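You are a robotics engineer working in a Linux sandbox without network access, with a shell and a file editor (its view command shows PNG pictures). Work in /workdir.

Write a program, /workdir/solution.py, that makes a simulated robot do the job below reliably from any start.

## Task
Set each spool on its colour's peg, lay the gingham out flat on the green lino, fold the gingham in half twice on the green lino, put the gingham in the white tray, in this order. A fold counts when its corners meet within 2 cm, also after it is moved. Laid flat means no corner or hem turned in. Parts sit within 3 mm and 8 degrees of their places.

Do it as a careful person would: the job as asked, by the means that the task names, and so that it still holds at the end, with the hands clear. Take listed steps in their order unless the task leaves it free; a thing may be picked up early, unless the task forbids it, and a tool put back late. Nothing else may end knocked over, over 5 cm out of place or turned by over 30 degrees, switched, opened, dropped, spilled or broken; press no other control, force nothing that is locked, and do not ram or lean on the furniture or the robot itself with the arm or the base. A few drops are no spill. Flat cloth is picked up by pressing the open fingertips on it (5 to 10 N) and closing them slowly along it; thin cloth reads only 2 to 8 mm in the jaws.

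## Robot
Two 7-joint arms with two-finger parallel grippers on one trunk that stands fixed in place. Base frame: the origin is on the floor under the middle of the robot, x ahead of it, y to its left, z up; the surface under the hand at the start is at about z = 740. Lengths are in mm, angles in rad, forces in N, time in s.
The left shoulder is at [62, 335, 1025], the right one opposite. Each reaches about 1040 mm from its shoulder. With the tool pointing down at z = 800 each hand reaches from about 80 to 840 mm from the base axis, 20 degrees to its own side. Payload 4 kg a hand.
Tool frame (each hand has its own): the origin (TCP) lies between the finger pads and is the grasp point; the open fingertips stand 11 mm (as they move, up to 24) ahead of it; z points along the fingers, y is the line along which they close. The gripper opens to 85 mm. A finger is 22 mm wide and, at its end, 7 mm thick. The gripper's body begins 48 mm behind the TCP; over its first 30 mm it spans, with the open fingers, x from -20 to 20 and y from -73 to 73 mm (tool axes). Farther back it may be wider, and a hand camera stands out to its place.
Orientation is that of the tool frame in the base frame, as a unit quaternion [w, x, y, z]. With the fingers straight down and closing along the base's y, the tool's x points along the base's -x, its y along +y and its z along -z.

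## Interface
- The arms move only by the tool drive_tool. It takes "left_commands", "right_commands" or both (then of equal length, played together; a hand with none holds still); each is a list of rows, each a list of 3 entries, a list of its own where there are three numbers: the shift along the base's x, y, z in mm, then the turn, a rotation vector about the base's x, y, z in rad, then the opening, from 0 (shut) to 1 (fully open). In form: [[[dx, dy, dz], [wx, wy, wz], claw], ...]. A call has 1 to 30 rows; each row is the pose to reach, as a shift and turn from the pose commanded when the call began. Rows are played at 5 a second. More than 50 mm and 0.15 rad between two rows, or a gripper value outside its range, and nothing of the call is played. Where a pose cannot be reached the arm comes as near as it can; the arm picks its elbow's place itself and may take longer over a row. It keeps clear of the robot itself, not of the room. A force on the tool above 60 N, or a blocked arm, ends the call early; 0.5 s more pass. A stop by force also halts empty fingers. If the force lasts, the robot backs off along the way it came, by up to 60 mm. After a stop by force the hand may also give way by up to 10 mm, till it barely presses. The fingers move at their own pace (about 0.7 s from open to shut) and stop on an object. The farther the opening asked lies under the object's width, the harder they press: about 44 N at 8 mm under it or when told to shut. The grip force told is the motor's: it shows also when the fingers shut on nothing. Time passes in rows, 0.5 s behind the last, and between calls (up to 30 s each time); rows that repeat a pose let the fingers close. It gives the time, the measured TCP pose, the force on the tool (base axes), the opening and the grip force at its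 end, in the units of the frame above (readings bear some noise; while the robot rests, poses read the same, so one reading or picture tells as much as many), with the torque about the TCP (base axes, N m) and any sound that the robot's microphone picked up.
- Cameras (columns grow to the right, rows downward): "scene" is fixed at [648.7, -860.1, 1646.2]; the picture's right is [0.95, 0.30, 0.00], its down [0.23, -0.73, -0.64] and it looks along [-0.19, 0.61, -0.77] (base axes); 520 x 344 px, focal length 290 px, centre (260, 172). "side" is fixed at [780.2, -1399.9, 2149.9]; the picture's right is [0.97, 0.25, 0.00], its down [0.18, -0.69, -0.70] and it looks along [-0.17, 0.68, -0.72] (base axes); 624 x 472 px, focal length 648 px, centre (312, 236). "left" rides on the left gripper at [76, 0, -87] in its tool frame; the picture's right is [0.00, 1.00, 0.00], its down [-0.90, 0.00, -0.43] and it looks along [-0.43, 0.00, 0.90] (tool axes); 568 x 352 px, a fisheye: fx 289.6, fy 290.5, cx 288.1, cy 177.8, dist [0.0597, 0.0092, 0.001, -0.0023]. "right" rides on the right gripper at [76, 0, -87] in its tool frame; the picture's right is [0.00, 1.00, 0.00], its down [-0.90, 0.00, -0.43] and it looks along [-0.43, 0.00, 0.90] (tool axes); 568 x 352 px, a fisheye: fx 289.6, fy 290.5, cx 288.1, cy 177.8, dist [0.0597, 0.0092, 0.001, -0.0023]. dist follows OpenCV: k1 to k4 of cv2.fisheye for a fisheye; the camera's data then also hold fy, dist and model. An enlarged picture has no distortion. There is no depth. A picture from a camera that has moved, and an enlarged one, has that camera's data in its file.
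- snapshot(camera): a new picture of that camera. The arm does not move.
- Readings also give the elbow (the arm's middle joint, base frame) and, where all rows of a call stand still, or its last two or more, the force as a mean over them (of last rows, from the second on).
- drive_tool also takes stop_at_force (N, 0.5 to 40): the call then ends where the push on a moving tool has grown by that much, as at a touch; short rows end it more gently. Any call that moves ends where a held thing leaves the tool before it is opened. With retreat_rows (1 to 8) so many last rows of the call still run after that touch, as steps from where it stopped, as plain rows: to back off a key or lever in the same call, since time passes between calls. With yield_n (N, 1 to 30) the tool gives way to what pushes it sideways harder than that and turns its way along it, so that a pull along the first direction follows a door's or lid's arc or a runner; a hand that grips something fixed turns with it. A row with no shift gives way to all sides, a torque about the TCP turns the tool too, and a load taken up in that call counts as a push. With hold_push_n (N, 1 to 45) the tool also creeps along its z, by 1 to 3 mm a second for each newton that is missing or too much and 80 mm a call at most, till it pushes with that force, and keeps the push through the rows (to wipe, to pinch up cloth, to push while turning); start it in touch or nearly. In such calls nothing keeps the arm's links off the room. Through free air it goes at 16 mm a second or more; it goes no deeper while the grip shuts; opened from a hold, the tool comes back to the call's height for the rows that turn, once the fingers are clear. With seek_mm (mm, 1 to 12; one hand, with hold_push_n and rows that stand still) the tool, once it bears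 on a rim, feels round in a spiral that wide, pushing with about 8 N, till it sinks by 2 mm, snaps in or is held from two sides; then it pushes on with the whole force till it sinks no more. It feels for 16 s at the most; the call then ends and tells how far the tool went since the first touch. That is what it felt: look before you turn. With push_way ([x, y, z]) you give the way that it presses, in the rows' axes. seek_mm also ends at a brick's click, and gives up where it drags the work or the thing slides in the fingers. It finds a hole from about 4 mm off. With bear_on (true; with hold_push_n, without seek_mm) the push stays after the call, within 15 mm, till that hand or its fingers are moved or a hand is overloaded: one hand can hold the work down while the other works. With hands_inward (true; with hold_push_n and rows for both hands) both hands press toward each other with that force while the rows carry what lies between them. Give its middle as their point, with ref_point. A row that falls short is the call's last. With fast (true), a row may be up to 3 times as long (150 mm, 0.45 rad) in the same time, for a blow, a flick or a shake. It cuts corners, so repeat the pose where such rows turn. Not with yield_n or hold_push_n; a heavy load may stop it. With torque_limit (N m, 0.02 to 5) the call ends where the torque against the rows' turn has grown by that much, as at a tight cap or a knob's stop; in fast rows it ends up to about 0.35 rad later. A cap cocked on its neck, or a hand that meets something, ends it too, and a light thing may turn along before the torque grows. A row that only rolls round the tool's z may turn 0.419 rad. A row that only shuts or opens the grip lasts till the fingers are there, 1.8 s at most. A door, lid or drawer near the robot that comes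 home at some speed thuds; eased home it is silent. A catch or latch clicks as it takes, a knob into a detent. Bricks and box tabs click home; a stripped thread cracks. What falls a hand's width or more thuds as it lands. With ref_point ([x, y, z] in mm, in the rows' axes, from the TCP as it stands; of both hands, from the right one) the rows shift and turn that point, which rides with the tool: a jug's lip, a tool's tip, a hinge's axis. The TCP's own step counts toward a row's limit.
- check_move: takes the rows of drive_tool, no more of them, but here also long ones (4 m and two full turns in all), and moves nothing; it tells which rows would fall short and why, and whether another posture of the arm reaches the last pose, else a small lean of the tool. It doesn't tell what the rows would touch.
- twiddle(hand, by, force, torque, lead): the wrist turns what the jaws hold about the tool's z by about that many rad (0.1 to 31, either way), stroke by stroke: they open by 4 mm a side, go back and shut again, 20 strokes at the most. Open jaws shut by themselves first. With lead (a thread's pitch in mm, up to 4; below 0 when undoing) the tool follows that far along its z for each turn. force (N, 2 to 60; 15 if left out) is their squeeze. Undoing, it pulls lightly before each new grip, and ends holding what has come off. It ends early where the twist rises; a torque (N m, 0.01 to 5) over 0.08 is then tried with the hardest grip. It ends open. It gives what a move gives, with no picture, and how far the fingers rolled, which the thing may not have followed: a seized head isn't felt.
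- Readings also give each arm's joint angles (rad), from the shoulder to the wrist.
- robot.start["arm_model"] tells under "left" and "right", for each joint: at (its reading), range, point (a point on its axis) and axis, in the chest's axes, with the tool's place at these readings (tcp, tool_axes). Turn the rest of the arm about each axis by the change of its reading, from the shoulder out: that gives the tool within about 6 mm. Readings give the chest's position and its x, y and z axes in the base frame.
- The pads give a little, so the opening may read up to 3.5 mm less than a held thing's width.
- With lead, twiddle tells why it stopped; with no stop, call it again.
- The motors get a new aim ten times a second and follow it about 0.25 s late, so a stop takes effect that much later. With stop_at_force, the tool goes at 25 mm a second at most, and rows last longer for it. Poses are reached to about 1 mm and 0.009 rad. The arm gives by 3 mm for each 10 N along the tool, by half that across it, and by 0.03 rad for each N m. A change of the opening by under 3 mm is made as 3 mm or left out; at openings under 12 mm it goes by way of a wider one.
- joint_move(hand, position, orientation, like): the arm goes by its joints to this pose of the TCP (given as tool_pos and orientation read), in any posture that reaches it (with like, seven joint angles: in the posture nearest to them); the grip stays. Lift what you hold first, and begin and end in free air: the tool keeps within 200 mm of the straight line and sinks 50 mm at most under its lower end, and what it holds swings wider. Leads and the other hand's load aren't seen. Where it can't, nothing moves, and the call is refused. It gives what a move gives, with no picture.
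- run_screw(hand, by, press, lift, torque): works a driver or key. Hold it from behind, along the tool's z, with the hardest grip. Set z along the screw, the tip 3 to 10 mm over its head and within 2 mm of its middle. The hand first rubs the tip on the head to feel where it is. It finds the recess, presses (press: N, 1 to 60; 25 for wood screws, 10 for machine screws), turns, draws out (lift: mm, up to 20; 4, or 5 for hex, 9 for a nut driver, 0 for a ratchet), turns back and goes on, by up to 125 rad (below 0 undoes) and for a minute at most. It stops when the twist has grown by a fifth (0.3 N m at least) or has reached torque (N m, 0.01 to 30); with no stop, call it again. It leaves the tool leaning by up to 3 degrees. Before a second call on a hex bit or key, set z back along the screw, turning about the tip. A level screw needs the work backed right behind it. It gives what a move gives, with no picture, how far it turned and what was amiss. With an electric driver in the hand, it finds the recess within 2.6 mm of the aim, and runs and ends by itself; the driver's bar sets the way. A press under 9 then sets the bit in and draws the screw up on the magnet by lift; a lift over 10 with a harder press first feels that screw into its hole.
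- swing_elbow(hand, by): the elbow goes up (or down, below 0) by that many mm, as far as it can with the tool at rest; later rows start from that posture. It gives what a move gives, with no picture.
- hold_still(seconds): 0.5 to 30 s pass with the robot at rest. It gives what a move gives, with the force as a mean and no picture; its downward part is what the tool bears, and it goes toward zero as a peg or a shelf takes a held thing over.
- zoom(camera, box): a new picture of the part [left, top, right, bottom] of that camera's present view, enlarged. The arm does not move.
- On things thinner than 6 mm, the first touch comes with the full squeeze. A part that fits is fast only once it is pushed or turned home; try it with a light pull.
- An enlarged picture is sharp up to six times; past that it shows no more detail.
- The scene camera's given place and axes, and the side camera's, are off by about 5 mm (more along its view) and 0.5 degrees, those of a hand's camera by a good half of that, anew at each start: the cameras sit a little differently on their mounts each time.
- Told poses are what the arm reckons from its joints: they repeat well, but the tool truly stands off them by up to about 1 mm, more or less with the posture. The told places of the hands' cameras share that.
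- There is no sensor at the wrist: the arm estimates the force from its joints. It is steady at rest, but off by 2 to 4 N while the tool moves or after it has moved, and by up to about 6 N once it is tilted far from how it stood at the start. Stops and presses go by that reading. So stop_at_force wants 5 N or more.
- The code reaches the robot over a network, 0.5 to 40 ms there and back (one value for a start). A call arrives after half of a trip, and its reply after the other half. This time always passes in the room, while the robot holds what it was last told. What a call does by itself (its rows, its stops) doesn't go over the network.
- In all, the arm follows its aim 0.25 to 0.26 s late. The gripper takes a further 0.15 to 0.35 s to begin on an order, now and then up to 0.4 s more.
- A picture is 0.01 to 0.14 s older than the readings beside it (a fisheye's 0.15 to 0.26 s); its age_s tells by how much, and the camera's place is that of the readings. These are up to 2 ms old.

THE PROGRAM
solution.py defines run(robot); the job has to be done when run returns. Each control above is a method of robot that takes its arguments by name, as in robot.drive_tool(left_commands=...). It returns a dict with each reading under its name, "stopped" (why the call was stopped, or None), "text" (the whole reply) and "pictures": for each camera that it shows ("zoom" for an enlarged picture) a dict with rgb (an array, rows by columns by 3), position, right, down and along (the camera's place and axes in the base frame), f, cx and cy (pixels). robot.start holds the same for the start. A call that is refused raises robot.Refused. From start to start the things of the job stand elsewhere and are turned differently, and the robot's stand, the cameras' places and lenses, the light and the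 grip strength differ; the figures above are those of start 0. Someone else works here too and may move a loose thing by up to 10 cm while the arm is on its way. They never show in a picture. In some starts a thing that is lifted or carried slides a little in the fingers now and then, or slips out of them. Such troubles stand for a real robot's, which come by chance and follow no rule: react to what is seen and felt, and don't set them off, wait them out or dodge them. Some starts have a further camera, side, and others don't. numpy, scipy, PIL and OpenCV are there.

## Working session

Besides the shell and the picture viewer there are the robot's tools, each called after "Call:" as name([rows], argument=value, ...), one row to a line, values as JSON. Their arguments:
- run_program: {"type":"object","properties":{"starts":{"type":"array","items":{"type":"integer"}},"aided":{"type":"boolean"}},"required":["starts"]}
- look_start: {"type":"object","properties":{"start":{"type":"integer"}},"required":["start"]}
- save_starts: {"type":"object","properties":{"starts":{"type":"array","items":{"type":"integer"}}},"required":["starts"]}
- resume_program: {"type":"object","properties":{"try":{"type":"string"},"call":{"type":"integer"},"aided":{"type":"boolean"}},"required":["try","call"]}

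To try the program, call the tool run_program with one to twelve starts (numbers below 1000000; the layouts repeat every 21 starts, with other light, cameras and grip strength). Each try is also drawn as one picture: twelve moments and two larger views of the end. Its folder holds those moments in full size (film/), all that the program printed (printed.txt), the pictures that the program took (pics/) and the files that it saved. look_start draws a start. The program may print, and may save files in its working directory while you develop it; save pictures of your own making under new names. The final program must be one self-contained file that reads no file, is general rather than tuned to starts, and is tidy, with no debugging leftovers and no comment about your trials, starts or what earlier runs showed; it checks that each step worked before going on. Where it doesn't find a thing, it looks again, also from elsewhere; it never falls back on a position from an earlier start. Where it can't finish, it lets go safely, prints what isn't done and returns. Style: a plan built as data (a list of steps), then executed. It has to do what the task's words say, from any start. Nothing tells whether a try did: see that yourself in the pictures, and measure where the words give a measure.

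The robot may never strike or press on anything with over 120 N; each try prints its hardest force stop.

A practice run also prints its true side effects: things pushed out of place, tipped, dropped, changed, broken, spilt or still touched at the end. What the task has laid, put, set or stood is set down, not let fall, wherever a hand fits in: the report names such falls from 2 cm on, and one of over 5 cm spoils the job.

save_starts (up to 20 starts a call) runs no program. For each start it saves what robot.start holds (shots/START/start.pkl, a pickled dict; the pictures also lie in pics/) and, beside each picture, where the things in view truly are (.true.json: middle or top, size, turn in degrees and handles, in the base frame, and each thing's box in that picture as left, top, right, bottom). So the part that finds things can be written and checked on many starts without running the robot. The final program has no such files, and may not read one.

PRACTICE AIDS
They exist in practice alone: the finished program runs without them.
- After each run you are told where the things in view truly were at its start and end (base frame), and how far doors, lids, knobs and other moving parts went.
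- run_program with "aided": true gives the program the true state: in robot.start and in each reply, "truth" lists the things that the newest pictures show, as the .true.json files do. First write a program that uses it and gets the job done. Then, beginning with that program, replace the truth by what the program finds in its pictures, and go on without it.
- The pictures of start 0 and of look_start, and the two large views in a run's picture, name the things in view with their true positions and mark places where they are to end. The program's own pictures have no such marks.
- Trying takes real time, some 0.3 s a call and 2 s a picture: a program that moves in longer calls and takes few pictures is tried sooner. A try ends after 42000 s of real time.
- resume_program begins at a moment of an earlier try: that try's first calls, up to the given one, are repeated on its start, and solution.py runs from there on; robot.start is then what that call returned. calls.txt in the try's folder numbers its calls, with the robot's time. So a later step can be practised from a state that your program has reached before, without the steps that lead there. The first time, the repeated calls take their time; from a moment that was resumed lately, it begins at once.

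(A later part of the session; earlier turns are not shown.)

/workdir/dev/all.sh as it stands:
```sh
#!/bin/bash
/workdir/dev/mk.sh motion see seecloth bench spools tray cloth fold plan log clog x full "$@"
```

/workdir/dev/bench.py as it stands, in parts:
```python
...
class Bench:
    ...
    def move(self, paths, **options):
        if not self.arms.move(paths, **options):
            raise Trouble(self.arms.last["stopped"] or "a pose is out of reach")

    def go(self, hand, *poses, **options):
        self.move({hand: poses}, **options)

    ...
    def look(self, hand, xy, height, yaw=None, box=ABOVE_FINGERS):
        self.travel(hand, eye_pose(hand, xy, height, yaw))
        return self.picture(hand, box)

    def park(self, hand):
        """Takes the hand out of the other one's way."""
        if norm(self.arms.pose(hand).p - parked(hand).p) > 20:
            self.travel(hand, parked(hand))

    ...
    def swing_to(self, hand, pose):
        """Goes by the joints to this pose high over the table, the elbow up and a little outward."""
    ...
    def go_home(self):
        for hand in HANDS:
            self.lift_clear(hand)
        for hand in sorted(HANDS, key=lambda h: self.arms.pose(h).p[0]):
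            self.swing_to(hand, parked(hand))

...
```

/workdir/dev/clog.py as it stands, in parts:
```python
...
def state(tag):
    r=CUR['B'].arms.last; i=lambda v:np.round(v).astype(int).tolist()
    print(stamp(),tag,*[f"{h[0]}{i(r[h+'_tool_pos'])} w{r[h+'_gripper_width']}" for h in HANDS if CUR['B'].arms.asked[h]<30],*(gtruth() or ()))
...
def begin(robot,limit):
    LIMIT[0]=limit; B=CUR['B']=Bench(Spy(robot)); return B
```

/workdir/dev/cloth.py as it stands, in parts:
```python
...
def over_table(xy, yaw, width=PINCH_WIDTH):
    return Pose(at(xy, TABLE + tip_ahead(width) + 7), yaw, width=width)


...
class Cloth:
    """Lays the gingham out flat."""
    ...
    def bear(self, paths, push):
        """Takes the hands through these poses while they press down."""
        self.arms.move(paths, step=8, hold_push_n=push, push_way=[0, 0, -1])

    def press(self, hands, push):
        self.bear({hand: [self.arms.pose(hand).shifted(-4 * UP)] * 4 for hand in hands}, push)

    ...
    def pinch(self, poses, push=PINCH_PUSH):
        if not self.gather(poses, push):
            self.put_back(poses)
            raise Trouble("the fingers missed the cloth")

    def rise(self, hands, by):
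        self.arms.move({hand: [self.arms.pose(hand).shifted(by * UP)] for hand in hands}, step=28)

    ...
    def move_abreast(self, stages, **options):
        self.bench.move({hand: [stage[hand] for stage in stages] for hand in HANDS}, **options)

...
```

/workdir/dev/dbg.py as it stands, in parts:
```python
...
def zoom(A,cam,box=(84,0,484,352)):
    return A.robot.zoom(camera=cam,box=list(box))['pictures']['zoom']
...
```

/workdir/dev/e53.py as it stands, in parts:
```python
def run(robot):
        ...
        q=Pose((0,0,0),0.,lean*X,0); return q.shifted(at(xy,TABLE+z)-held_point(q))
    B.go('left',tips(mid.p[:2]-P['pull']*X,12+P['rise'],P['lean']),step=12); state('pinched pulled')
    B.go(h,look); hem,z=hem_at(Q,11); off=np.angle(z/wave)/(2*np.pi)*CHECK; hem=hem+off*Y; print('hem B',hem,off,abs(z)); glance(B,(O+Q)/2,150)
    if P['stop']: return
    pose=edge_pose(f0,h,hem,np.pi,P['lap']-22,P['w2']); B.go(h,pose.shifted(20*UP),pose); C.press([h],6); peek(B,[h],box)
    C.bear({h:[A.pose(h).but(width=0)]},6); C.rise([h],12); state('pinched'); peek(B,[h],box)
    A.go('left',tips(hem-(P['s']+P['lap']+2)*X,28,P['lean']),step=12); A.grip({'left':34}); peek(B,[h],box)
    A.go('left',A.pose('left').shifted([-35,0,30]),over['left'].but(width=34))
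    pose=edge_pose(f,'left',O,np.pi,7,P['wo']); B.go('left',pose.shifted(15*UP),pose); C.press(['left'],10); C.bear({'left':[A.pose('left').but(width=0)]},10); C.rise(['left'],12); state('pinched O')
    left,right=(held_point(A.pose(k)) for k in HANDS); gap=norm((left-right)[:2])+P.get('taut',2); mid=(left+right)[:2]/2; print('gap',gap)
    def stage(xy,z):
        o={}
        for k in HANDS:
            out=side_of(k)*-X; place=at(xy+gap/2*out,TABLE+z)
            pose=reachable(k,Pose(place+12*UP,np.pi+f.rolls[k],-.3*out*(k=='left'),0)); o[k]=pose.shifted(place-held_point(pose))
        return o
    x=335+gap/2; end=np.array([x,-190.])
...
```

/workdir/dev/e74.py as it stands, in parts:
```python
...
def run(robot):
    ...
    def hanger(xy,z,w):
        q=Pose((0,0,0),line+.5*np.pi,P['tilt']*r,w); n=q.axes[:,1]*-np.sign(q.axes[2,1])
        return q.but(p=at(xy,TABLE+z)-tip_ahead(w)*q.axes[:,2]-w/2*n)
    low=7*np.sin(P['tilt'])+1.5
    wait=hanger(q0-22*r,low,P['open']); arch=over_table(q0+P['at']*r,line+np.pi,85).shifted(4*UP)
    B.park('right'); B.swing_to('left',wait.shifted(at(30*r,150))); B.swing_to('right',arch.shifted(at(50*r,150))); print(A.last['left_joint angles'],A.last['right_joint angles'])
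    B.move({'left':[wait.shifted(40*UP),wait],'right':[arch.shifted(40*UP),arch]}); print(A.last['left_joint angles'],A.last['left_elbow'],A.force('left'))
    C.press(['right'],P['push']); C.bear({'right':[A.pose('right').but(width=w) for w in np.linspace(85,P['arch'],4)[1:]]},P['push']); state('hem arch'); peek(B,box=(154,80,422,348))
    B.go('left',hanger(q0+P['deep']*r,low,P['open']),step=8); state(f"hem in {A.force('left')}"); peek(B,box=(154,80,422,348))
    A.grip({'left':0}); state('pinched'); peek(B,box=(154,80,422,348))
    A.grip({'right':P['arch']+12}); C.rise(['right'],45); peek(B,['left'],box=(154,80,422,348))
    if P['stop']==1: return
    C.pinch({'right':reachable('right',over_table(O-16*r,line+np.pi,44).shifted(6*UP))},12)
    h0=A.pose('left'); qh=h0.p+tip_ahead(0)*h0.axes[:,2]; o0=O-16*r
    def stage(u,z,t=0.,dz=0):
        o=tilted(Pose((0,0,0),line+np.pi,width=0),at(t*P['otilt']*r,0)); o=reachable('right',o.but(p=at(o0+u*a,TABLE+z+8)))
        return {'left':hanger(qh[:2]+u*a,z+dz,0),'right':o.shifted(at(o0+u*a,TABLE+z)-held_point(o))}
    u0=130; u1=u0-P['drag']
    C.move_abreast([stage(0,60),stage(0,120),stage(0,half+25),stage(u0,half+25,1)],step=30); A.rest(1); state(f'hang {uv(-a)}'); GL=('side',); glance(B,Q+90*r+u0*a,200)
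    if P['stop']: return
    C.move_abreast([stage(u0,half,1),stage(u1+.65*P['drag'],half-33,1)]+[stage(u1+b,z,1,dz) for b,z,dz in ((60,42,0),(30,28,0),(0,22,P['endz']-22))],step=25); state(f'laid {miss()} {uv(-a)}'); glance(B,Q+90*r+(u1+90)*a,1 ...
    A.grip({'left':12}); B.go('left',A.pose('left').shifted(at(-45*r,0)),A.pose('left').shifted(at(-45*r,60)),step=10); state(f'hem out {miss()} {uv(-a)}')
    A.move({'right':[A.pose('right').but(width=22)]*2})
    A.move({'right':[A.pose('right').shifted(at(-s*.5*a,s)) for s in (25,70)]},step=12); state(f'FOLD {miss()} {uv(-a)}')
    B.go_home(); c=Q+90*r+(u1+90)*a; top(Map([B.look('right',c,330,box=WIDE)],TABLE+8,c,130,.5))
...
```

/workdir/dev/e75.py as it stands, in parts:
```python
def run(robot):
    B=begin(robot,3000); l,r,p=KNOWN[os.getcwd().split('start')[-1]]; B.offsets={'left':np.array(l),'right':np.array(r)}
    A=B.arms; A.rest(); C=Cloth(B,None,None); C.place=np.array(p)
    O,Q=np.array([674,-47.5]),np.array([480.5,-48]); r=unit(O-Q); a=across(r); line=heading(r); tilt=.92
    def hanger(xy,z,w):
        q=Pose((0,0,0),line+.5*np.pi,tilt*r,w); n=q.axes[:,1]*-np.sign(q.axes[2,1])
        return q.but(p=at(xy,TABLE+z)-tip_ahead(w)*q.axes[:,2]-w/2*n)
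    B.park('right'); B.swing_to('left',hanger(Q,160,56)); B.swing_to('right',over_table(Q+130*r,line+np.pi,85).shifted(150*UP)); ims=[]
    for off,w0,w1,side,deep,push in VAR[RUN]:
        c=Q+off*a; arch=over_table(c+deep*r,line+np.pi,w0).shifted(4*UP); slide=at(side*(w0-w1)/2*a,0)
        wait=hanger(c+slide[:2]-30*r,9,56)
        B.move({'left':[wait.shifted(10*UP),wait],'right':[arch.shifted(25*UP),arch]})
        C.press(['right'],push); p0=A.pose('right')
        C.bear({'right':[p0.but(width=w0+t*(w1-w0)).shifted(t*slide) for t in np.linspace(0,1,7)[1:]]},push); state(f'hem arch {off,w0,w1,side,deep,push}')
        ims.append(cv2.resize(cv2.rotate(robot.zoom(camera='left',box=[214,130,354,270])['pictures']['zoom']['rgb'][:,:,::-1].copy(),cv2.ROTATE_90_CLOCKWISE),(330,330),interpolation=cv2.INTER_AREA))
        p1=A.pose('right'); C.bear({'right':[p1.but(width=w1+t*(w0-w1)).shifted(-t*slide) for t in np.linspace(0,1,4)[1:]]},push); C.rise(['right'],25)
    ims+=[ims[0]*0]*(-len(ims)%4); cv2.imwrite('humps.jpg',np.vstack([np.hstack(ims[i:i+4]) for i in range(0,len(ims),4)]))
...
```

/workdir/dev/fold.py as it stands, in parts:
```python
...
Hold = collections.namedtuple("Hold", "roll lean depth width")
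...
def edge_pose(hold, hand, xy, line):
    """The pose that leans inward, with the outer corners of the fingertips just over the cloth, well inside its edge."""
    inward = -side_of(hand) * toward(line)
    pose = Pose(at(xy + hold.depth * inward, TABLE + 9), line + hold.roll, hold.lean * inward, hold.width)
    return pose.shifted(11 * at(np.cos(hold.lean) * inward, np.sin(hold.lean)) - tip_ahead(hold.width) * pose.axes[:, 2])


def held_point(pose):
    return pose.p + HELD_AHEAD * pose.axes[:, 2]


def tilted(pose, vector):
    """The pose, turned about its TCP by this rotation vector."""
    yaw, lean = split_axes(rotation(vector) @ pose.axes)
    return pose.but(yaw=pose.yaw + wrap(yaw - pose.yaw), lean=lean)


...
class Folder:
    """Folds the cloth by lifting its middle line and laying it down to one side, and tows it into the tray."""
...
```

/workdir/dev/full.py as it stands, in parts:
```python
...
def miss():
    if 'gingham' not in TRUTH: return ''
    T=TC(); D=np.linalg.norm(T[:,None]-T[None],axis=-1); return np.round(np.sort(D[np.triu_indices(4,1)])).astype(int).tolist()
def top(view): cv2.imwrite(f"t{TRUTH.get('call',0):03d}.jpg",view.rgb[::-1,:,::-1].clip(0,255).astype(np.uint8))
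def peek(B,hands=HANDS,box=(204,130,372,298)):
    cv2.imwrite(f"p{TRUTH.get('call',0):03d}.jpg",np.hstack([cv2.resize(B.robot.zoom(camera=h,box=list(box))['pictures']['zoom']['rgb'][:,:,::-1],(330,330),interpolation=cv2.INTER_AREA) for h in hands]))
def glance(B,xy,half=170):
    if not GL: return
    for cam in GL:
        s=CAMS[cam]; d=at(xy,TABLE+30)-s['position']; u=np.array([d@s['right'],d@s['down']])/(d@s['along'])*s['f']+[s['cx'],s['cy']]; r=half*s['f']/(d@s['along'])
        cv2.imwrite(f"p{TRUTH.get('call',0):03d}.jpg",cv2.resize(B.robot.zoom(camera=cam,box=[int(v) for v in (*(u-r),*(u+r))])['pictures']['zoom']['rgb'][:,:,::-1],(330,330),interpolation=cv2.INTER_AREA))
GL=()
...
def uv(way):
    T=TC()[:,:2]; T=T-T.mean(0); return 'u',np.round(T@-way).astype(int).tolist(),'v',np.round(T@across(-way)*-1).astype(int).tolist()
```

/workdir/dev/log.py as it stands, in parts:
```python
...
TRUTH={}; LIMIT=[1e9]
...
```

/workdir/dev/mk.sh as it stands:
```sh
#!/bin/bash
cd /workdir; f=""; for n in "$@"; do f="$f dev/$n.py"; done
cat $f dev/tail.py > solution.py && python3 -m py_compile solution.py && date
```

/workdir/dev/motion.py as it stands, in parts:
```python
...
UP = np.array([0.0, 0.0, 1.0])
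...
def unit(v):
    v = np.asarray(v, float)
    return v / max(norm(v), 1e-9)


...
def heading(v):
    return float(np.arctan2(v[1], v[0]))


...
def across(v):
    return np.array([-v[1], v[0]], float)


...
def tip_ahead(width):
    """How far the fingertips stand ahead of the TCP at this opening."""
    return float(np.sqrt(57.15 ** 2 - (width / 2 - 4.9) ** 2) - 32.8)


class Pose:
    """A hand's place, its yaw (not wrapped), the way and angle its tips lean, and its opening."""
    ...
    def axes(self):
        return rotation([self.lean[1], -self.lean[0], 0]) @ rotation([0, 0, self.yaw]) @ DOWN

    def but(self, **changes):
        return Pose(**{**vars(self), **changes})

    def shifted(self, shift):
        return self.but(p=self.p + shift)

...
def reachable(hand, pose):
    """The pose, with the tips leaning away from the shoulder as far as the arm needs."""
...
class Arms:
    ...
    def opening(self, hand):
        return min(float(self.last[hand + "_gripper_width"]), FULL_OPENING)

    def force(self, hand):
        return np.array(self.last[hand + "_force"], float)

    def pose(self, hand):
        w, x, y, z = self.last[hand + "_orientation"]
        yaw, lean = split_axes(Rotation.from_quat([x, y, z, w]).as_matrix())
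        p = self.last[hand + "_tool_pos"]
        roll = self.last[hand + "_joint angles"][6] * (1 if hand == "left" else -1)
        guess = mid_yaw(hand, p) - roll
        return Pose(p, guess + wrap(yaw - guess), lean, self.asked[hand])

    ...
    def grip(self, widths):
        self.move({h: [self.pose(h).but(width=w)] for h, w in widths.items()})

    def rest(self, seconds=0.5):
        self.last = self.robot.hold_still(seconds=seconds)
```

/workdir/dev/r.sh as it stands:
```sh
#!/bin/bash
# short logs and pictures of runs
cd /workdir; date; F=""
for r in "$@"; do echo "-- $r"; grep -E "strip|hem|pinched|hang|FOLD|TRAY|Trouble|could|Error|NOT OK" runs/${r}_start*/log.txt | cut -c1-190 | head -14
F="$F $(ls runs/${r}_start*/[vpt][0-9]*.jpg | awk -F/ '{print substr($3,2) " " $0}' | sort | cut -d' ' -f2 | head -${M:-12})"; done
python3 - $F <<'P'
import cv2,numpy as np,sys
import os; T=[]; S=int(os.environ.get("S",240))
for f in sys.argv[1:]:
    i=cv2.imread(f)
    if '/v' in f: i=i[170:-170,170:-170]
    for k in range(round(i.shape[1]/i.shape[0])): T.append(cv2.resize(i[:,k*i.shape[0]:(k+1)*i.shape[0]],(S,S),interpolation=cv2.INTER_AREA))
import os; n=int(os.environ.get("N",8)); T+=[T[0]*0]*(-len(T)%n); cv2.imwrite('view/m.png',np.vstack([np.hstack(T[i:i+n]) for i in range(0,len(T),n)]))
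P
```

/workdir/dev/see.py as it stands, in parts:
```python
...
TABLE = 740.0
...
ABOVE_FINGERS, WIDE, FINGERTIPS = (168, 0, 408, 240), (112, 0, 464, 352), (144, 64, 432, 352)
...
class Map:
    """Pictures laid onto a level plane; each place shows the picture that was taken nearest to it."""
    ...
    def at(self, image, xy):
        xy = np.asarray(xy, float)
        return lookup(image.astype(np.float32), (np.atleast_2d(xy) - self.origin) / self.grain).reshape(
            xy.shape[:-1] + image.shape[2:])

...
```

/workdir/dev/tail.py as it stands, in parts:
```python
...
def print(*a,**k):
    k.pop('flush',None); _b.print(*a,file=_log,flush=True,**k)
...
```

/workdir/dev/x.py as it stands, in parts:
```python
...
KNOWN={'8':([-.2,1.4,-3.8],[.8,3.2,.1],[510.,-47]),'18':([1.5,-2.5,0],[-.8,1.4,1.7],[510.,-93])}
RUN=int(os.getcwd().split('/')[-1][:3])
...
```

View /workdir/view/h.jpg

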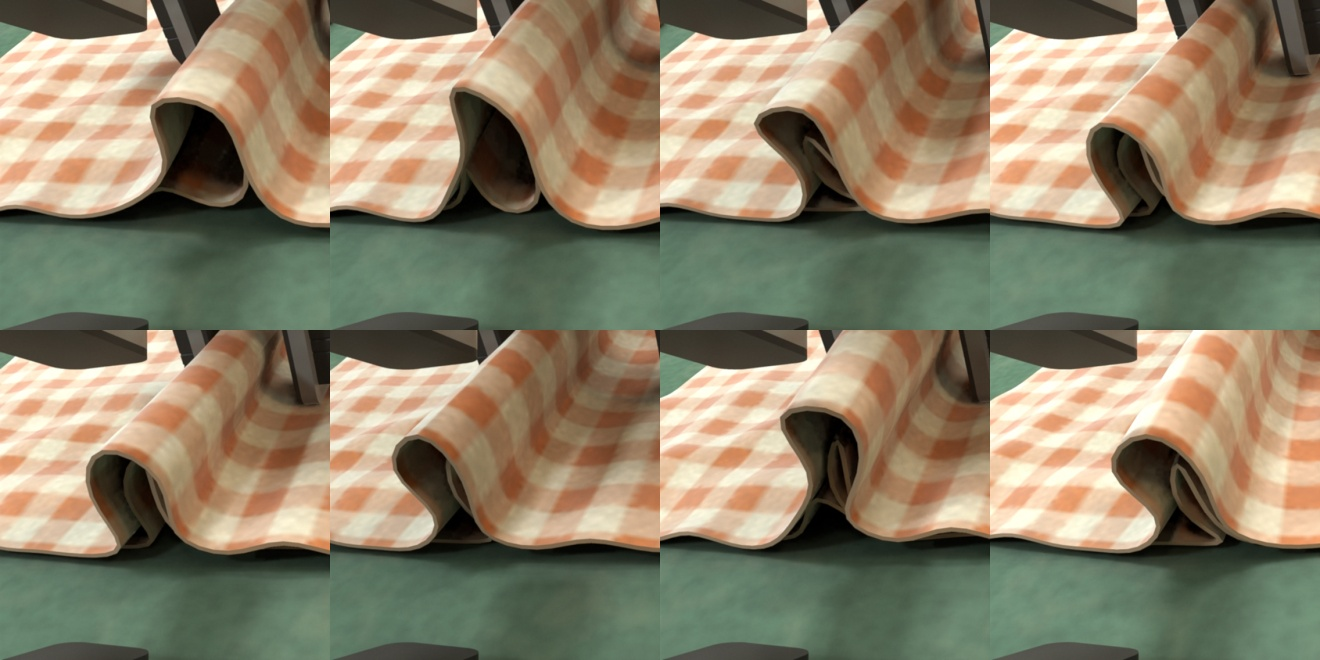

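```bash
cd /workdir && cat > dev/e76.py <<'P'
def mouth(B):
    cv2.imwrite(f"p{TRUTH.get('call',0):03d}.jpg",cv2.resize(cv2.rotate(B.robot.zoom(camera='left',box=[204,125,364,285])['pictures']['zoom']['rgb'][:,:,::-1].copy(),cv2.ROTATE_90_CLOCKWISE),(330,330),interpolation=cv2.INTER_AREA))
def run(robot):
    global GL; GL=()
    B=begin(robot,3000); l,r,p=KNOWN[os.getcwd().split('start')[-1]]; B.offsets={'left':np.array(l),'right':np.array(r)}
    A=B.arms; A.rest(); C=Cloth(B,None,None); F=Folder(C,None); C.place=np.array(p)
    P=dict(seed=45,w0=85,w1=42,at=55,push=8,tilt=.92,deep=22,open=56,off=0,otilt=.6,drag=280,stop=0,endz=18,lift=0); P.update(VAR.get(RUN,{})); print(P)
    O,Q=np.array([674,-47.5]),np.array([480.5,-48]); r=unit(O-Q); a=across(r); line=heading(r); half=178
    q0=Q+P['off']*a; o0=O-16*r
    def hanger(xy,z,w):
        q=Pose((0,0,0),line+.5*np.pi,P['tilt']*r,w); n=q.axes[:,1]*-np.sign(q.axes[2,1])
        return q.but(p=at(xy,TABLE+z)-tip_ahead(w)*q.axes[:,2]-w/2*n)
    low=7*np.sin(P['tilt'])+1.5
    arch=edge_pose(Hold(0.,.4,P['at'],P['w0']),'left',q0,line+np.pi); op=reachable('right',over_table(o0,line+np.pi,44).shifted(6*UP))
    B.park('right'); B.swing_to('left',arch.shifted(at(-60*r,170))); B.swing_to('right',op.shifted(150*UP))
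    C.pinch({'right':op},12); C.rise(['right'],P['seed']-28); state('pinched O'); 
    B.go('left',arch.shifted(50*UP)); peek(B,['left'],box=(154,80,422,348)); B.go('left',arch)
    C.press(['left'],P['push']); C.bear({'left':[A.pose('left').but(width=w) for w in np.linspace(P['w0'],P['w1'],4)[1:]]},P['push']); state('hem arch')
    A.go('left',A.pose('left').shifted(6*UP)); A.grip({'left':P['w1']+14}); C.rise(['left'],50)
    wait=hanger(q0-25*r,low,P['open']); B.go('left',wait.shifted(70*UP),wait.shifted(15*UP),wait); A.rest(); mouth(B)
    B.go('left',hanger(q0+P['deep']*r,low,P['open']),step=8); state(f"hem in {A.force('left')}"); mouth(B)
    if P['lift']: C.rise(['left'],P['lift'])
    A.grip({'left':0}); state('pinched'); mouth(B)
    if P['stop']==1 or A.opening('left')<2.3: return
    h0=A.pose('left'); qh=h0.p+tip_ahead(0)*h0.axes[:,2]
    def stage(u,z,t=0.,dz=0):
        o=tilted(Pose((0,0,0),line+np.pi,width=0),at(t*P['otilt']*r,0)); o=reachable('right',o.but(p=at(o0+u*a,TABLE+z+8)))
        return {'left':hanger(qh[:2]+u*a,z+dz,0),'right':o.shifted(at(o0+u*a,TABLE+z)-held_point(o))}
    u0=130; u1=u0-P['drag']
    C.move_abreast([stage(0,60),stage(0,120),stage(0,half+25),stage(u0,half+25,1)],step=30); A.rest(1); state(f'hang {uv(-a)}'); GL=('side',); glance(B,Q+90*r+u0*a+[0,90],200)
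    if P['stop']: return
    C.move_abreast([stage(u0,half,1),stage(u1+.65*P['drag'],half-33,1)]+[stage(u1+b,z,1,dz) for b,z,dz in ((60,42,0),(30,28,0),(0,22,P['endz']-22))],step=25); state(f'laid {miss()} {uv(-a)}')
    A.grip({'left':12}); B.go('left',A.pose('left').shifted(at(-45*r,0)),A.pose('left').shifted(at(-45*r,60)),step=10); state(f'hem out {miss()} {uv(-a)}')
    A.move({'right':[A.pose('right').but(width=22)]*2})
    A.move({'right':[A.pose('right').shifted(at(-s*.5*a,s)) for s in (25,70)]},step=12); state(f'FOLD {miss()} {uv(-a)}')
    B.go_home(); c=Q+90*r+(u1+90)*a; top(Map([B.look('right',c,330,box=WIDE)],TABLE+8,c,130,.5))
VAR={188:dict(),189:dict(seed=80,w1=50)}
P
dev/all.sh e76
```

```text
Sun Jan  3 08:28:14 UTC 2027
```

Call:
resume_program(try="185_start8", call=135, aided=true)

```text
start 8: the program ran to its end; ended at 364 s after 41 calls; force stops 0; side effects: none; picture: runs/188_start8/film.png
truly, at the start (base frame, mm): red linen spool middle [493.0, 207.0, 769.0], turned -90.0 degrees; green linen spool middle [641.0, 231.0, 769.0], turned -14.0 degrees; blue linen spool middle [373.0, 207.0, 769.0], turned -90.0 degrees; yellow linen spool middle [433.0, 207.0, 769.0], turned -90.0 degrees; black linen spool middle [553.0, 207.0, 769.0], turned -90.0 degrees; gingham middle [778.0, 235.0, 759.0], its own corners [[781.0, 200.0, 742.0], [794.0, 108.0, 756.0], [798.0, 100.0, 763.0], [672.0, 289.0, 741.0]], 27% lying open; green lino top [590.0, -85.0, 740.0], turned -90.0 degrees; fabric tray top [476.0, -430.0, 744.0], turned -73.0 degrees; thread stand middle [493.0, 295.0, 772.0], turned -90.0 degrees; thread board middle [493.0, 255.0, 744.0], turned -90.0 degrees; white tray middle [476.0, -430.0, 755.0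], turned -73.0 degrees; yellow painting t-shirt middle [766.0, -410.0, 775.0], its own corners (two of the hem, then the upper outer ends) [[847.0, -415.0, 742.0], [771.0, -433.0, 741.0], [750.0, -312.0, 741.0], [827.0, -483.0, 743.0]], the middle of its top edge [674.0, -357.0, 742.0], 17% lying open
truly, at the end (base frame, mm): red linen spool middle [493.0, 207.0, 769.0], turned -90.0 degrees; green linen spool middle [672.0, 236.0, 754.0], turned -90.0 degrees; blue linen spool middle [373.0, 207.0, 769.0], turned -90.0 degrees; yellow linen spool middle [433.0, 207.0, 769.0], turned -90.0 degrees; black linen spool middle [553.0, 207.0, 769.0], turned -90.0 degrees; gingham middle [568.0, -127.0, 748.0], its own corners [[467.0, -47.0, 741.0], [453.0, -93.0, 741.0], [467.0, -66.0, 741.0], [497.0, -57.0, 741.0]], 27% lying open; green lino top [590.0, -85.0, 740.0], turned -90.0 degrees; fabric tray top [476.0, -430.0, 744.0], turned -73.0 degrees; white tray middle [476.0, -430.0, 755.0], turned -73.0 degrees; thread stand middle [493.0, 295.0, 772.0], turned -90.0 degrees; thread board middle [493.0, 255.0, 744.0], turned -90.0 degrees; yellow painting t-shirt middle [766.0, -410.0, 775.0], its own corners (two of the hem, then the upper outer ends) [[847.0, -415.0, 742.0], [771.0, -433.0, 741.0], [750.0, -312.0, 741.0], [827.0, -483.0, 743.0]], the middle of its top edge [674.0, -357.0, 742.0], 17% lying open
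```

Call:
resume_program(try="185_start8", call=135, aided=true)

```text
start 8: the program ran to its end; ended at 361 s after 41 calls; force stops 0; side effects: none; picture: runs/189_start8/film.png
truly, at the start (base frame, mm): red linen spool middle [493.0, 207.0, 769.0], turned -90.0 degrees; green linen spool middle [641.0, 231.0, 769.0], turned -14.0 degrees; blue linen spool middle [373.0, 207.0, 769.0], turned -90.0 degrees; yellow linen spool middle [433.0, 207.0, 769.0], turned -90.0 degrees; black linen spool middle [553.0, 207.0, 769.0], turned -90.0 degrees; gingham middle [778.0, 235.0, 759.0], its own corners [[781.0, 200.0, 742.0], [794.0, 108.0, 756.0], [798.0, 100.0, 763.0], [672.0, 289.0, 741.0]], 27% lying open; green lino top [590.0, -85.0, 740.0], turned -90.0 degrees; fabric tray top [476.0, -430.0, 744.0], turned -73.0 degrees; thread stand middle [493.0, 295.0, 772.0], turned -90.0 degrees; thread board middle [493.0, 255.0, 744.0], turned -90.0 degrees; white tray middle [476.0, -430.0, 755.0], turned -73.0 degrees; yellow painting t-shirt middle [766.0, -410.0, 775.0], its own corners (two of the hem, then the upper outer ends) [[847.0, -415.0, 742.0], [771.0, -433.0, 741.0], [750.0, -312.0, 741.0], [827.0, -483.0, 743.0]], the middle of its top edge [674.0, -357.0, 742.0], 17% lying open
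truly, at the end (base frame, mm): red linen spool middle [493.0, 207.0, 769.0], turned -90.0 degrees; green linen spool middle [672.0, 236.0, 754.0], turned -90.0 degrees; blue linen spool middle [373.0, 207.0, 769.0], turned -90.0 degrees; yellow linen spool middle [433.0, 207.0, 769.0], turned -90.0 degrees; black linen spool middle [553.0, 207.0, 769.0], turned -90.0 degrees; gingham middle [572.0, -123.0, 749.0], its own corners [[479.0, -30.0, 741.0], [460.0, -90.0, 741.0], [472.0, -76.0, 744.0], [504.0, -49.0, 741.0]], 27% lying open; green lino top [590.0, -85.0, 740.0], turned -90.0 degrees; fabric tray top [476.0, -430.0, 744.0], turned -73.0 degrees; white tray middle [476.0, -430.0, 755.0], turned -73.0 degrees; thread stand middle [493.0, 295.0, 772.0], turned -90.0 degrees; thread board middle [493.0, 255.0, 744.0], turned -90.0 degrees; yellow painting t-shirt middle [766.0, -410.0, 775.0], its own corners (two of the hem, then the upper outer ends) [[847.0, -415.0, 742.0], [771.0, -433.0, 741.0], [750.0, -312.0, 741.0], [827.0, -483.0, 743.0]], the middle of its top edge [674.0, -357.0, 742.0], 17% lying open
```

```bash
cd /workdir && S=330 N=4 M=8 dev/r.sh 188 189
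```

```text
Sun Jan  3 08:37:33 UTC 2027
-- 188
[10 t312]   NOT OK {'right': (array([662., -47., 794.]), 3.15, array([0., 0.]), array([658., -47., 783.]), 3.15, [0.271, 1.143, -0.487, 0.88, 0.475, 1.206, -0.66])} None []
[10 t312] pinched r[658, -47, 783] w2.8 [[509, 132, 743], [504, -221, 743], [512, -225, 741], [511, 126, 741]] 0.47
[11 t313] pinched O r[657, -47, 799] w2.8 [[509, 132, 743], [505, -221, 743], [512, -225, 741], [511, 126, 741]] 0.47
[16 t320] hem arch r[658, -47, 800] w2.8 [[498, 103, 743], [499, -199, 743], [506, -204, 741], [502, 98, 741]] 0.42
[23 t329] hem in [-1.1  2.7  1.6] r[658, -46, 800] w2.8 [[500, 109, 743], [499, -201, 743], [505, -205, 741], [503, 103, 741]] 0.43
[25 t331] pinched l[503, -48, 780] w2.8 r[658, -47, 800] w2.8 [[500, 109, 743], [498, -200, 743], [505, -205, 741], [503, 103, 741]] 0.42
[28 t335] hang ('u', [44, -19, -14, -10], 'v', [-14, -11, 3, 23]) l[503, 82, 958] w2.8 r[658, 75, 953] w2.8 [[464, 113, 798], [467, 50, 810], [481, 55, 786], [501, 59, 782]] 0.09
[32 t344] hem out [19, 30, 31, 32, 48, 57] ('u', [19, -27, 0, 9], 'v', [-4, -18, -4, 26]) l[458, -197, 832] w12.0 r[658, -204, 772] w2.8 [[467, -47, 741], [453, -93, 741], [467, -66, 741], [
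[34 t347] FOLD [19, 30, 31, 32, 48, 57] ('u', [19, -27, 0, 9], 'v', [-4, -18, -4, 26]) l[458, -197, 832] w12.0 r[659, -239, 842] w22.0 [[467, -47, 741], [453, -93, 741], [467, -66, 741], [49
-- 189
[10 t312]   NOT OK {'right': (array([662., -48., 794.]), 3.14, array([0., 0.]), array([658., -49., 784.]), 3.15, [0.258, 1.141, -0.503, 0.89, 0.483, 1.199, -0.667])} None []
[10 t312] pinched r[658, -49, 784] w2.8 [[506, 130, 743], [507, -223, 743], [514, -227, 741], [510, 123, 741]] 0.47
[11 t313] pinched O r[658, -48, 836] w2.8 [[518, 124, 743], [521, -218, 743], [528, -222, 741], [521, 117, 741]] 0.44
[16 t318] hem arch r[658, -48, 836] w2.8 [[514, 105, 743], [520, -201, 744], [528, -205, 741], [518, 100, 741]] 0.4
[23 t328] hem in [-0.7  3.  -0.5] r[658, -48, 836] w2.8 [[516, 110, 743], [523, -205, 743], [530, -209, 741], [520, 105, 741]] 0.41
[25 t330] pinched l[504, -48, 781] w2.4 r[658, -48, 836] w2.8 [[516, 109, 743], [523, -205, 743], [530, -209, 741], [520, 104, 741]] 0.4
[28 t334] hang ('u', [21, -15, -14, 8], 'v', [-12, -10, 7, 15]) l[503, 82, 957] w2.4 r[658, 76, 952] w2.8 [[475, 75, 798], [478, 39, 803], [495, 41, 787], [502, 63, 803]] 0.11
[32 t342] hem out [19, 31, 42, 47, 60, 63] ('u', [31, -29, -15, 12], 'v', [1, -19, -7, 25]) l[459, -198, 833] w12.4 r[658, -205, 772] w2.8 [[480, -30, 741], [460, -90, 741], [472, -76, 744],
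[34 t346] FOLD [19, 31, 42, 47, 60, 63] ('u', [31, -29, -15, 12], 'v', [0, -19, -7, 25]) l[459, -198, 833] w12.4 r[659, -239, 843] w21.6 [[479, -30, 741], [460, -90, 741], [472, -76, 744], [
```

View /workdir/view/m.png

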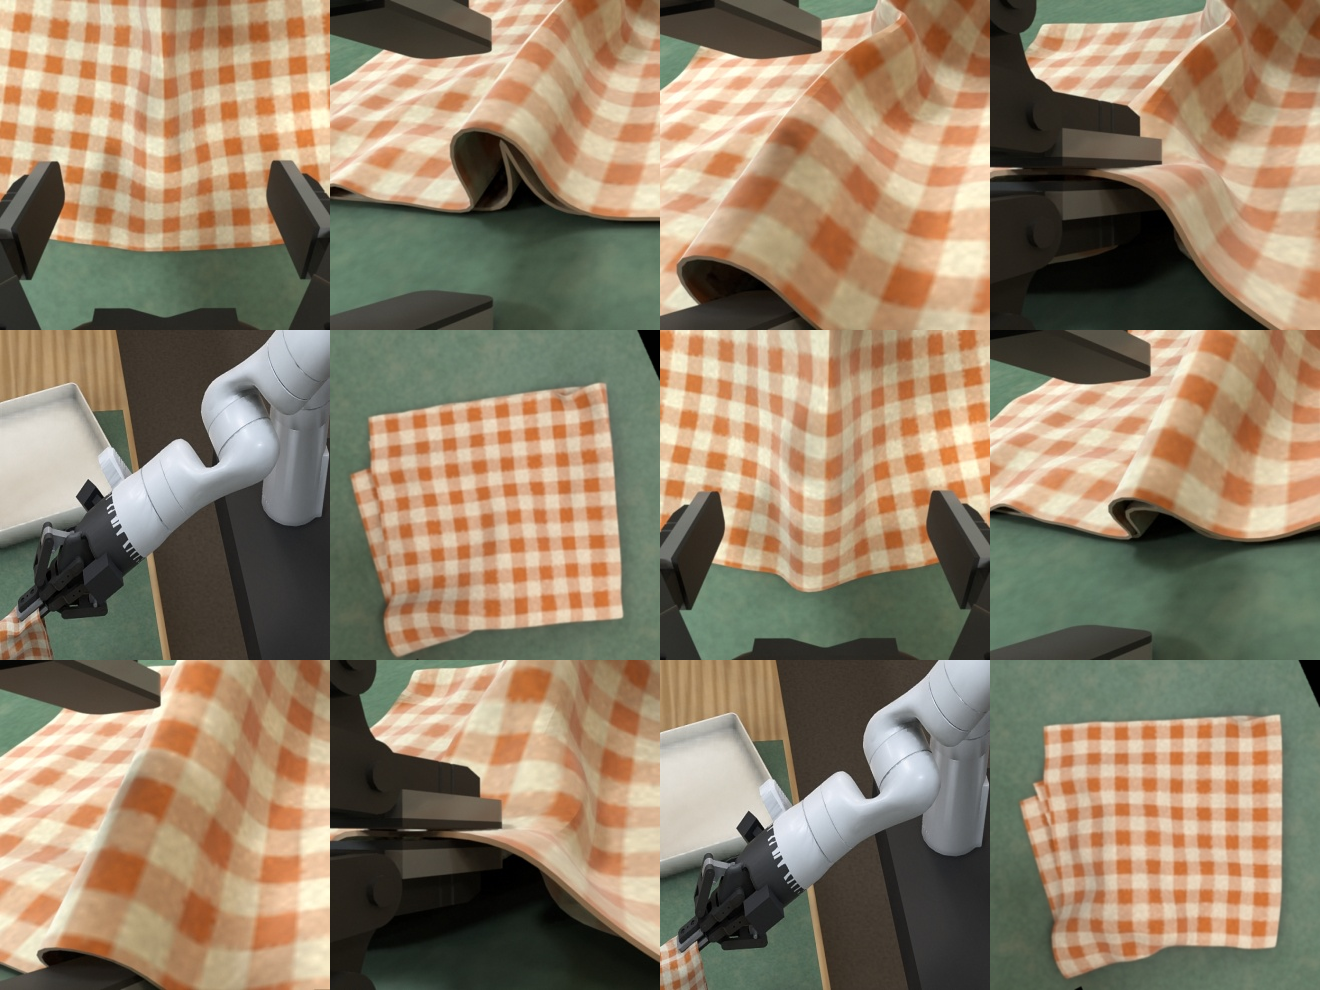

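```bash
cd /workdir && cat > dev/e77.py <<'P'
def run(robot):
    global GL; GL=()
    B=begin(robot,3000); l,r,p=KNOWN[os.getcwd().split('start')[-1]]; B.offsets={'left':np.array(l),'right':np.array(r)}
    A=B.arms; A.rest(); C=Cloth(B,None,None); F=Folder(C,None); C.place=np.array(p)
    P=dict(seed=75,steps=(36,30),at=36,push=10,tilt=.88,roll=.85,drag=250,stop=0,endz=24,up=4,loop=62); P.update(VAR.get(RUN,{})); print(P)
    O,Q=np.array([674,-47.5]),np.array([480.5,-48]); r=unit(O-Q); a=across(r); line=heading(r); half=178
    q0=Q+P['at']*r; o0=O-16*r
    def corner(q): return q.p+tip_ahead(q.width)*q.axes[:,2]-11*q.axes[:,0]
    def jaw(xy,z,w,roll=0.):
        q=tilted(Pose((0,0,0),line+np.pi,P['tilt']*r,w),at(roll*r,0)); return q.shifted(at(xy,TABLE+z)-corner(q))
    op=reachable('right',over_table(o0,line+np.pi,44).shifted(6*UP))
    B.park('right'); B.swing_to('left',jaw(q0,170,85)); B.swing_to('right',op.shifted(150*UP))
    C.pinch({'right':op},12); C.rise(['right'],P['seed']-28); state('pinched O'); B.go('left',jaw(q0,40,85))
    for w in P['steps']:
        B.go('left',jaw(q0,9,85)); C.press(['left'],P['push']); z=corner(A.pose('left'))[2]-TABLE
        C.bear({'left':[jaw(q0,z,v) for v in np.linspace(85,w,6)[1:]]},P['push']); state(f"hem arch {z:.1f} {corner(A.pose('left'))}")
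        A.go('left',jaw(q0,4+P['up'],w)); peek(B,['left'],box=(154,80,422,348))
        if w!=P['steps'][-1]: A.go('left',jaw(q0,12,85))
    A.go('left',*[jaw(q0,4+P['up'],v) for v in (15,0,0)]); A.rest(); state('pinched'); peek(B,['left'],box=(154,80,422,348))
    if P['stop']==1: return
    def stage(u,z,t=0.):
        th=t*P['roll']; o=tilted(Pose((0,0,0),line+np.pi,width=0),at(min(th,.7)*r,0)); po=at(o0+(u-P['loop']*np.sin(th))*a,TABLE+z+P['loop']*np.cos(th)); o=reachable('right',o.but(p=po+8*UP))
        return {'left':jaw(q0+u*a,z,0,th),'right':o.shifted(po-held_point(o))}
    h=half-P['loop']-16; u0=150; u1=u0-P['drag']
    C.move_abreast([stage(0,50),stage(0,h+25),stage(u0,h+25,1)],step=30); A.rest(1); state(f'hang {uv(-a)}'); peek(B,['left'],box=(114,0,462,348))
    if P['stop']: return
    C.move_abreast([stage(u0,h,1),stage(u1+.65*P['drag'],h-25,1)]+[stage(u1+b,z,1) for b,z in ((60,36),(30,28),(0,P['endz']))],step=25); state(f'laid {miss()} {uv(-a)}')
    A.grip({'left':14}); B.go('left',A.pose('left').shifted(at(-60*r,0)),A.pose('left').shifted(at(-60*r,60)),step=10); state(f'hem out {miss()} {uv(-a)}')
    now=A.pose('right'); A.go('right',now.shifted(at(-12*a,TABLE+24-held_point(now)[2])),step=12)
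    A.move({'right':[A.pose('right').but(width=22)]*2})
    A.move({'right':[A.pose('right').shifted(at(-s*.5*a,s)) for s in (25,70)]},step=12); state(f'FOLD {miss()} {uv(-a)}')
    B.go_home(); c=Q+90*r+(u1+30)*a; top(Map([B.look('right',c,330,box=WIDE)],TABLE+8,c,130,.5))
VAR={190:dict()}
P
dev/all.sh e77
```

```text
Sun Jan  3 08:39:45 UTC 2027
```

Call:
resume_program(try="185_start8", call=135, aided=true)

```text
start 8: the program ran to its end; ended at 363 s after 42 calls; force stops 0; side effects: none; picture: runs/190_start8/film.png
truly, at the start (base frame, mm): red linen spool middle [493.0, 207.0, 769.0], turned -90.0 degrees; green linen spool middle [641.0, 231.0, 769.0], turned -14.0 degrees; blue linen spool middle [373.0, 207.0, 769.0], turned -90.0 degrees; yellow linen spool middle [433.0, 207.0, 769.0], turned -90.0 degrees; black linen spool middle [553.0, 207.0, 769.0], turned -90.0 degrees; gingham middle [778.0, 235.0, 759.0], its own corners [[781.0, 200.0, 742.0], [794.0, 108.0, 756.0], [798.0, 100.0, 763.0], [672.0, 289.0, 741.0]], 27% lying open; green lino top [590.0, -85.0, 740.0], turned -90.0 degrees; fabric tray top [476.0, -430.0, 744.0], turned -73.0 degrees; thread stand middle [493.0, 295.0, 772.0], turned -90.0 degrees; thread board middle [493.0, 255.0, 744.0], turned -90.0 degrees; white tray middle [476.0, -430.0, 755.0], turned -73.0 degrees; yellow painting t-shirt middle [766.0, -410.0, 775.0], its own corners (two of the hem, then the upper outer ends) [[847.0, -415.0, 742.0], [771.0, -433.0, 741.0], [750.0, -312.0, 741.0], [827.0, -483.0, 743.0]], the middle of its top edge [674.0, -357.0, 742.0], 17% lying open
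truly, at the end (base frame, mm): red linen spool middle [493.0, 207.0, 769.0], turned -90.0 degrees; green linen spool middle [672.0, 236.0, 754.0], turned -90.0 degrees; blue linen spool middle [373.0, 207.0, 769.0], turned -90.0 degrees; yellow linen spool middle [433.0, 207.0, 769.0], turned -90.0 degrees; black linen spool middle [553.0, 207.0, 769.0], turned -90.0 degrees; gingham middle [580.0, -121.0, 745.0], its own corners [[495.0, -28.0, 744.0], [485.0, -54.0, 741.0], [494.0, -28.0, 741.0], [503.0, -28.0, 743.0]], 26% lying open; green lino top [590.0, -85.0, 740.0], turned -90.0 degrees; fabric tray top [476.0, -430.0, 744.0], turned -73.0 degrees; white tray middle [476.0, -430.0, 755.0], turned -73.0 degrees; thread stand middle [493.0, 295.0, 772.0], turned -90.0 degrees; thread board middle [493.0, 255.0, 744.0], turned -90.0 degrees; yellow painting t-shirt middle [766.0, -410.0, 775.0], its own corners (two of the hem, then the upper outer ends) [[847.0, -415.0, 742.0], [771.0, -433.0, 741.0], [750.0, -312.0, 741.0], [827.0, -483.0, 743.0]], the middle of its top edge [674.0, -357.0, 742.0], 17% lying open
```

```bash
cd /workdir && S=330 N=5 M=8 dev/r.sh 190; tail -3 runs/190_start8/log.txt | cut -c1-200
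```

```text
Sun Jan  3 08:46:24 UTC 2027
-- 190
[10 t313]   NOT OK {'right': (array([662., -47., 794.]), 3.15, array([0., 0.]), array([658., -48., 783.]), 3.15, [0.534, 1.093, 0.253, 0.902, -0.246, 1.171, -0.305])} None []
[10 t313] pinched r[658, -48, 783] w4.0 [[506, 130, 743], [506, -223, 743], [514, -227, 741], [509, 124, 741]] 0.47
[11 t314] pinched O r[658, -47, 831] w4.0 [[513, 127, 743], [514, -220, 744], [521, -224, 741], [516, 121, 741]] 0.45
[15 t318] hem arch 1.9 [519.3 -45.  741.2] r[658, -47, 831] w4.0 [[505, 105, 743], [506, -194, 743], [513, -200, 741], [509, 100, 741]] 0.4
[21 t325] hem arch 2.2 [517.5 -49.4 741.8] r[658, -47, 831] w4.0 [[484, 68, 743], [492, -169, 744], [497, -176, 741], [489, 64, 741]] 0.36
[25 t329] pinched l[503, -46, 768] w4.4 r[658, -48, 831] w4.0 [[484, 71, 743], [480, -135, 743], [485, -158, 741], [489, 67, 741]] 0.35
[28 t334] hang ('u', [9, -5, -1, -2], 'v', [-1, -5, -2, 7]) l[505, 84, 881] w4.0 r[658, 48, 915] w2.8 [[477, 124, 761], [474, 110, 773], [477, 114, 751], [486, 113, 755]] 0.09
[32 t342] hem out [3, 8, 9, 28, 29, 33] ('u', [7, -20, 7, 7], 'v', [1, -9, 0, 9]) l[445, -166, 840] w14.0 r[659, -201, 814] w2.8 [[495, -28, 744], [485, -55, 741], [494, -28, 741], [503, -28
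[35 t346] FOLD [3, 8, 9, 28, 28, 32] ('u', [6, -19, 7, 6], 'v', [1, -9, 0, 9]) l[445, -166, 839] w14.0 r[658, -250, 843] w21.6 [[495, -28, 744], [485, -54, 741], [494, -28, 741], [503, -28, 
[30 t337] laid [3, 7, 9, 28, 29, 32] ('u', [6, -20, 7, 7], 'v', [1, -8, -1, 8]) l[505, -166, 779] w4.0 r[659, -202, 814] w2.8 [[495, -30, 743], [486, -57, 741], [493, -30, 741], [502, -29, 743]] 0.23
[32 t342] hem out [3, 8, 9, 28, 29, 33] ('u', [7, -20, 7, 7], 'v', [1, -9, 0, 9]) l[445, -166, 840] w14.0 r[659, -201, 814] w2.8 [[495, -28, 744], [485, -55, 741], [494, -28, 741], [503, -28, 743]] 0.
[35 t346] FOLD [3, 8, 9, 28, 28, 32] ('u', [6, -19, 7, 6], 'v', [1, -9, 0, 9]) l[445, -166, 839] w14.0 r[658, -250, 843] w21.6 [[495, -28, 744], [485, -54, 741], [494, -28, 741], [503, -28, 743]] 0.26
```

View /workdir/view/m.png

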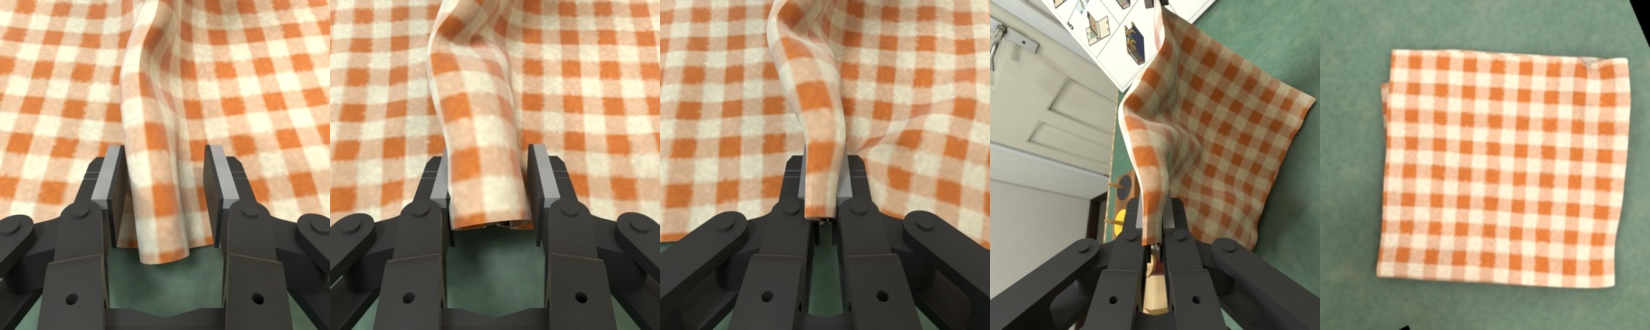

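```bash
cd /workdir && sed -i 's/^VAR=.*/VAR={191:dict(steps=(36,0)),192:dict(steps=(44,13),up=1,at=30)}/; s/for v in (15,0,0)\]/for v in (min(w,15),0,0)]/' dev/e77.py && dev/all.sh e77
```

```text
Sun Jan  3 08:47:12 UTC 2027
```

Call:
resume_program(try="185_start8", call=135, aided=true)

```text
start 8: the program ran to its end; ended at 362 s after 42 calls; force stops 0; side effects: none; picture: runs/191_start8/film.png
truly, at the start (base frame, mm): red linen spool middle [493.0, 207.0, 769.0], turned -90.0 degrees; green linen spool middle [641.0, 231.0, 769.0], turned -14.0 degrees; blue linen spool middle [373.0, 207.0, 769.0], turned -90.0 degrees; yellow linen spool middle [433.0, 207.0, 769.0], turned -90.0 degrees; black linen spool middle [553.0, 207.0, 769.0], turned -90.0 degrees; gingham middle [778.0, 235.0, 759.0], its own corners [[781.0, 200.0, 742.0], [794.0, 108.0, 756.0], [798.0, 100.0, 763.0], [672.0, 289.0, 741.0]], 27% lying open; green lino top [590.0, -85.0, 740.0], turned -90.0 degrees; fabric tray top [476.0, -430.0, 744.0], turned -73.0 degrees; thread stand middle [493.0, 295.0, 772.0], turned -90.0 degrees; thread board middle [493.0, 255.0, 744.0], turned -90.0 degrees; white tray middle [476.0, -430.0, 755.0], turned -73.0 degrees; yellow painting t-shirt middle [766.0, -410.0, 775.0], its own corners (two of the hem, then the upper outer ends) [[847.0, -415.0, 742.0], [771.0, -433.0, 741.0], [750.0, -312.0, 741.0], [827.0, -483.0, 743.0]], the middle of its top edge [674.0, -357.0, 742.0], 17% lying open
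truly, at the end (base frame, mm): red linen spool middle [493.0, 207.0, 769.0], turned -90.0 degrees; green linen spool middle [672.0, 236.0, 754.0], turned -90.0 degrees; blue linen spool middle [373.0, 207.0, 769.0], turned -90.0 degrees; yellow linen spool middle [433.0, 207.0, 769.0], turned -90.0 degrees; black linen spool middle [553.0, 207.0, 769.0], turned -90.0 degrees; gingham middle [575.0, -121.0, 745.0], its own corners [[485.0, -33.0, 745.0], [479.0, -59.0, 741.0], [487.0, -32.0, 741.0], [495.0, -31.0, 743.0]], 25% lying open; green lino top [590.0, -85.0, 740.0], turned -90.0 degrees; fabric tray top [476.0, -430.0, 744.0], turned -73.0 degrees; white tray middle [476.0, -430.0, 755.0], turned -73.0 degrees; thread stand middle [493.0, 295.0, 772.0], turned -90.0 degrees; thread board middle [493.0, 255.0, 744.0], turned -90.0 degrees; yellow painting t-shirt middle [766.0, -410.0, 775.0], its own corners (two of the hem, then the upper outer ends) [[847.0, -415.0, 742.0], [771.0, -433.0, 741.0], [750.0, -312.0, 741.0], [827.0, -483.0, 743.0]], the middle of its top edge [674.0, -357.0, 742.0], 17% lying open
```

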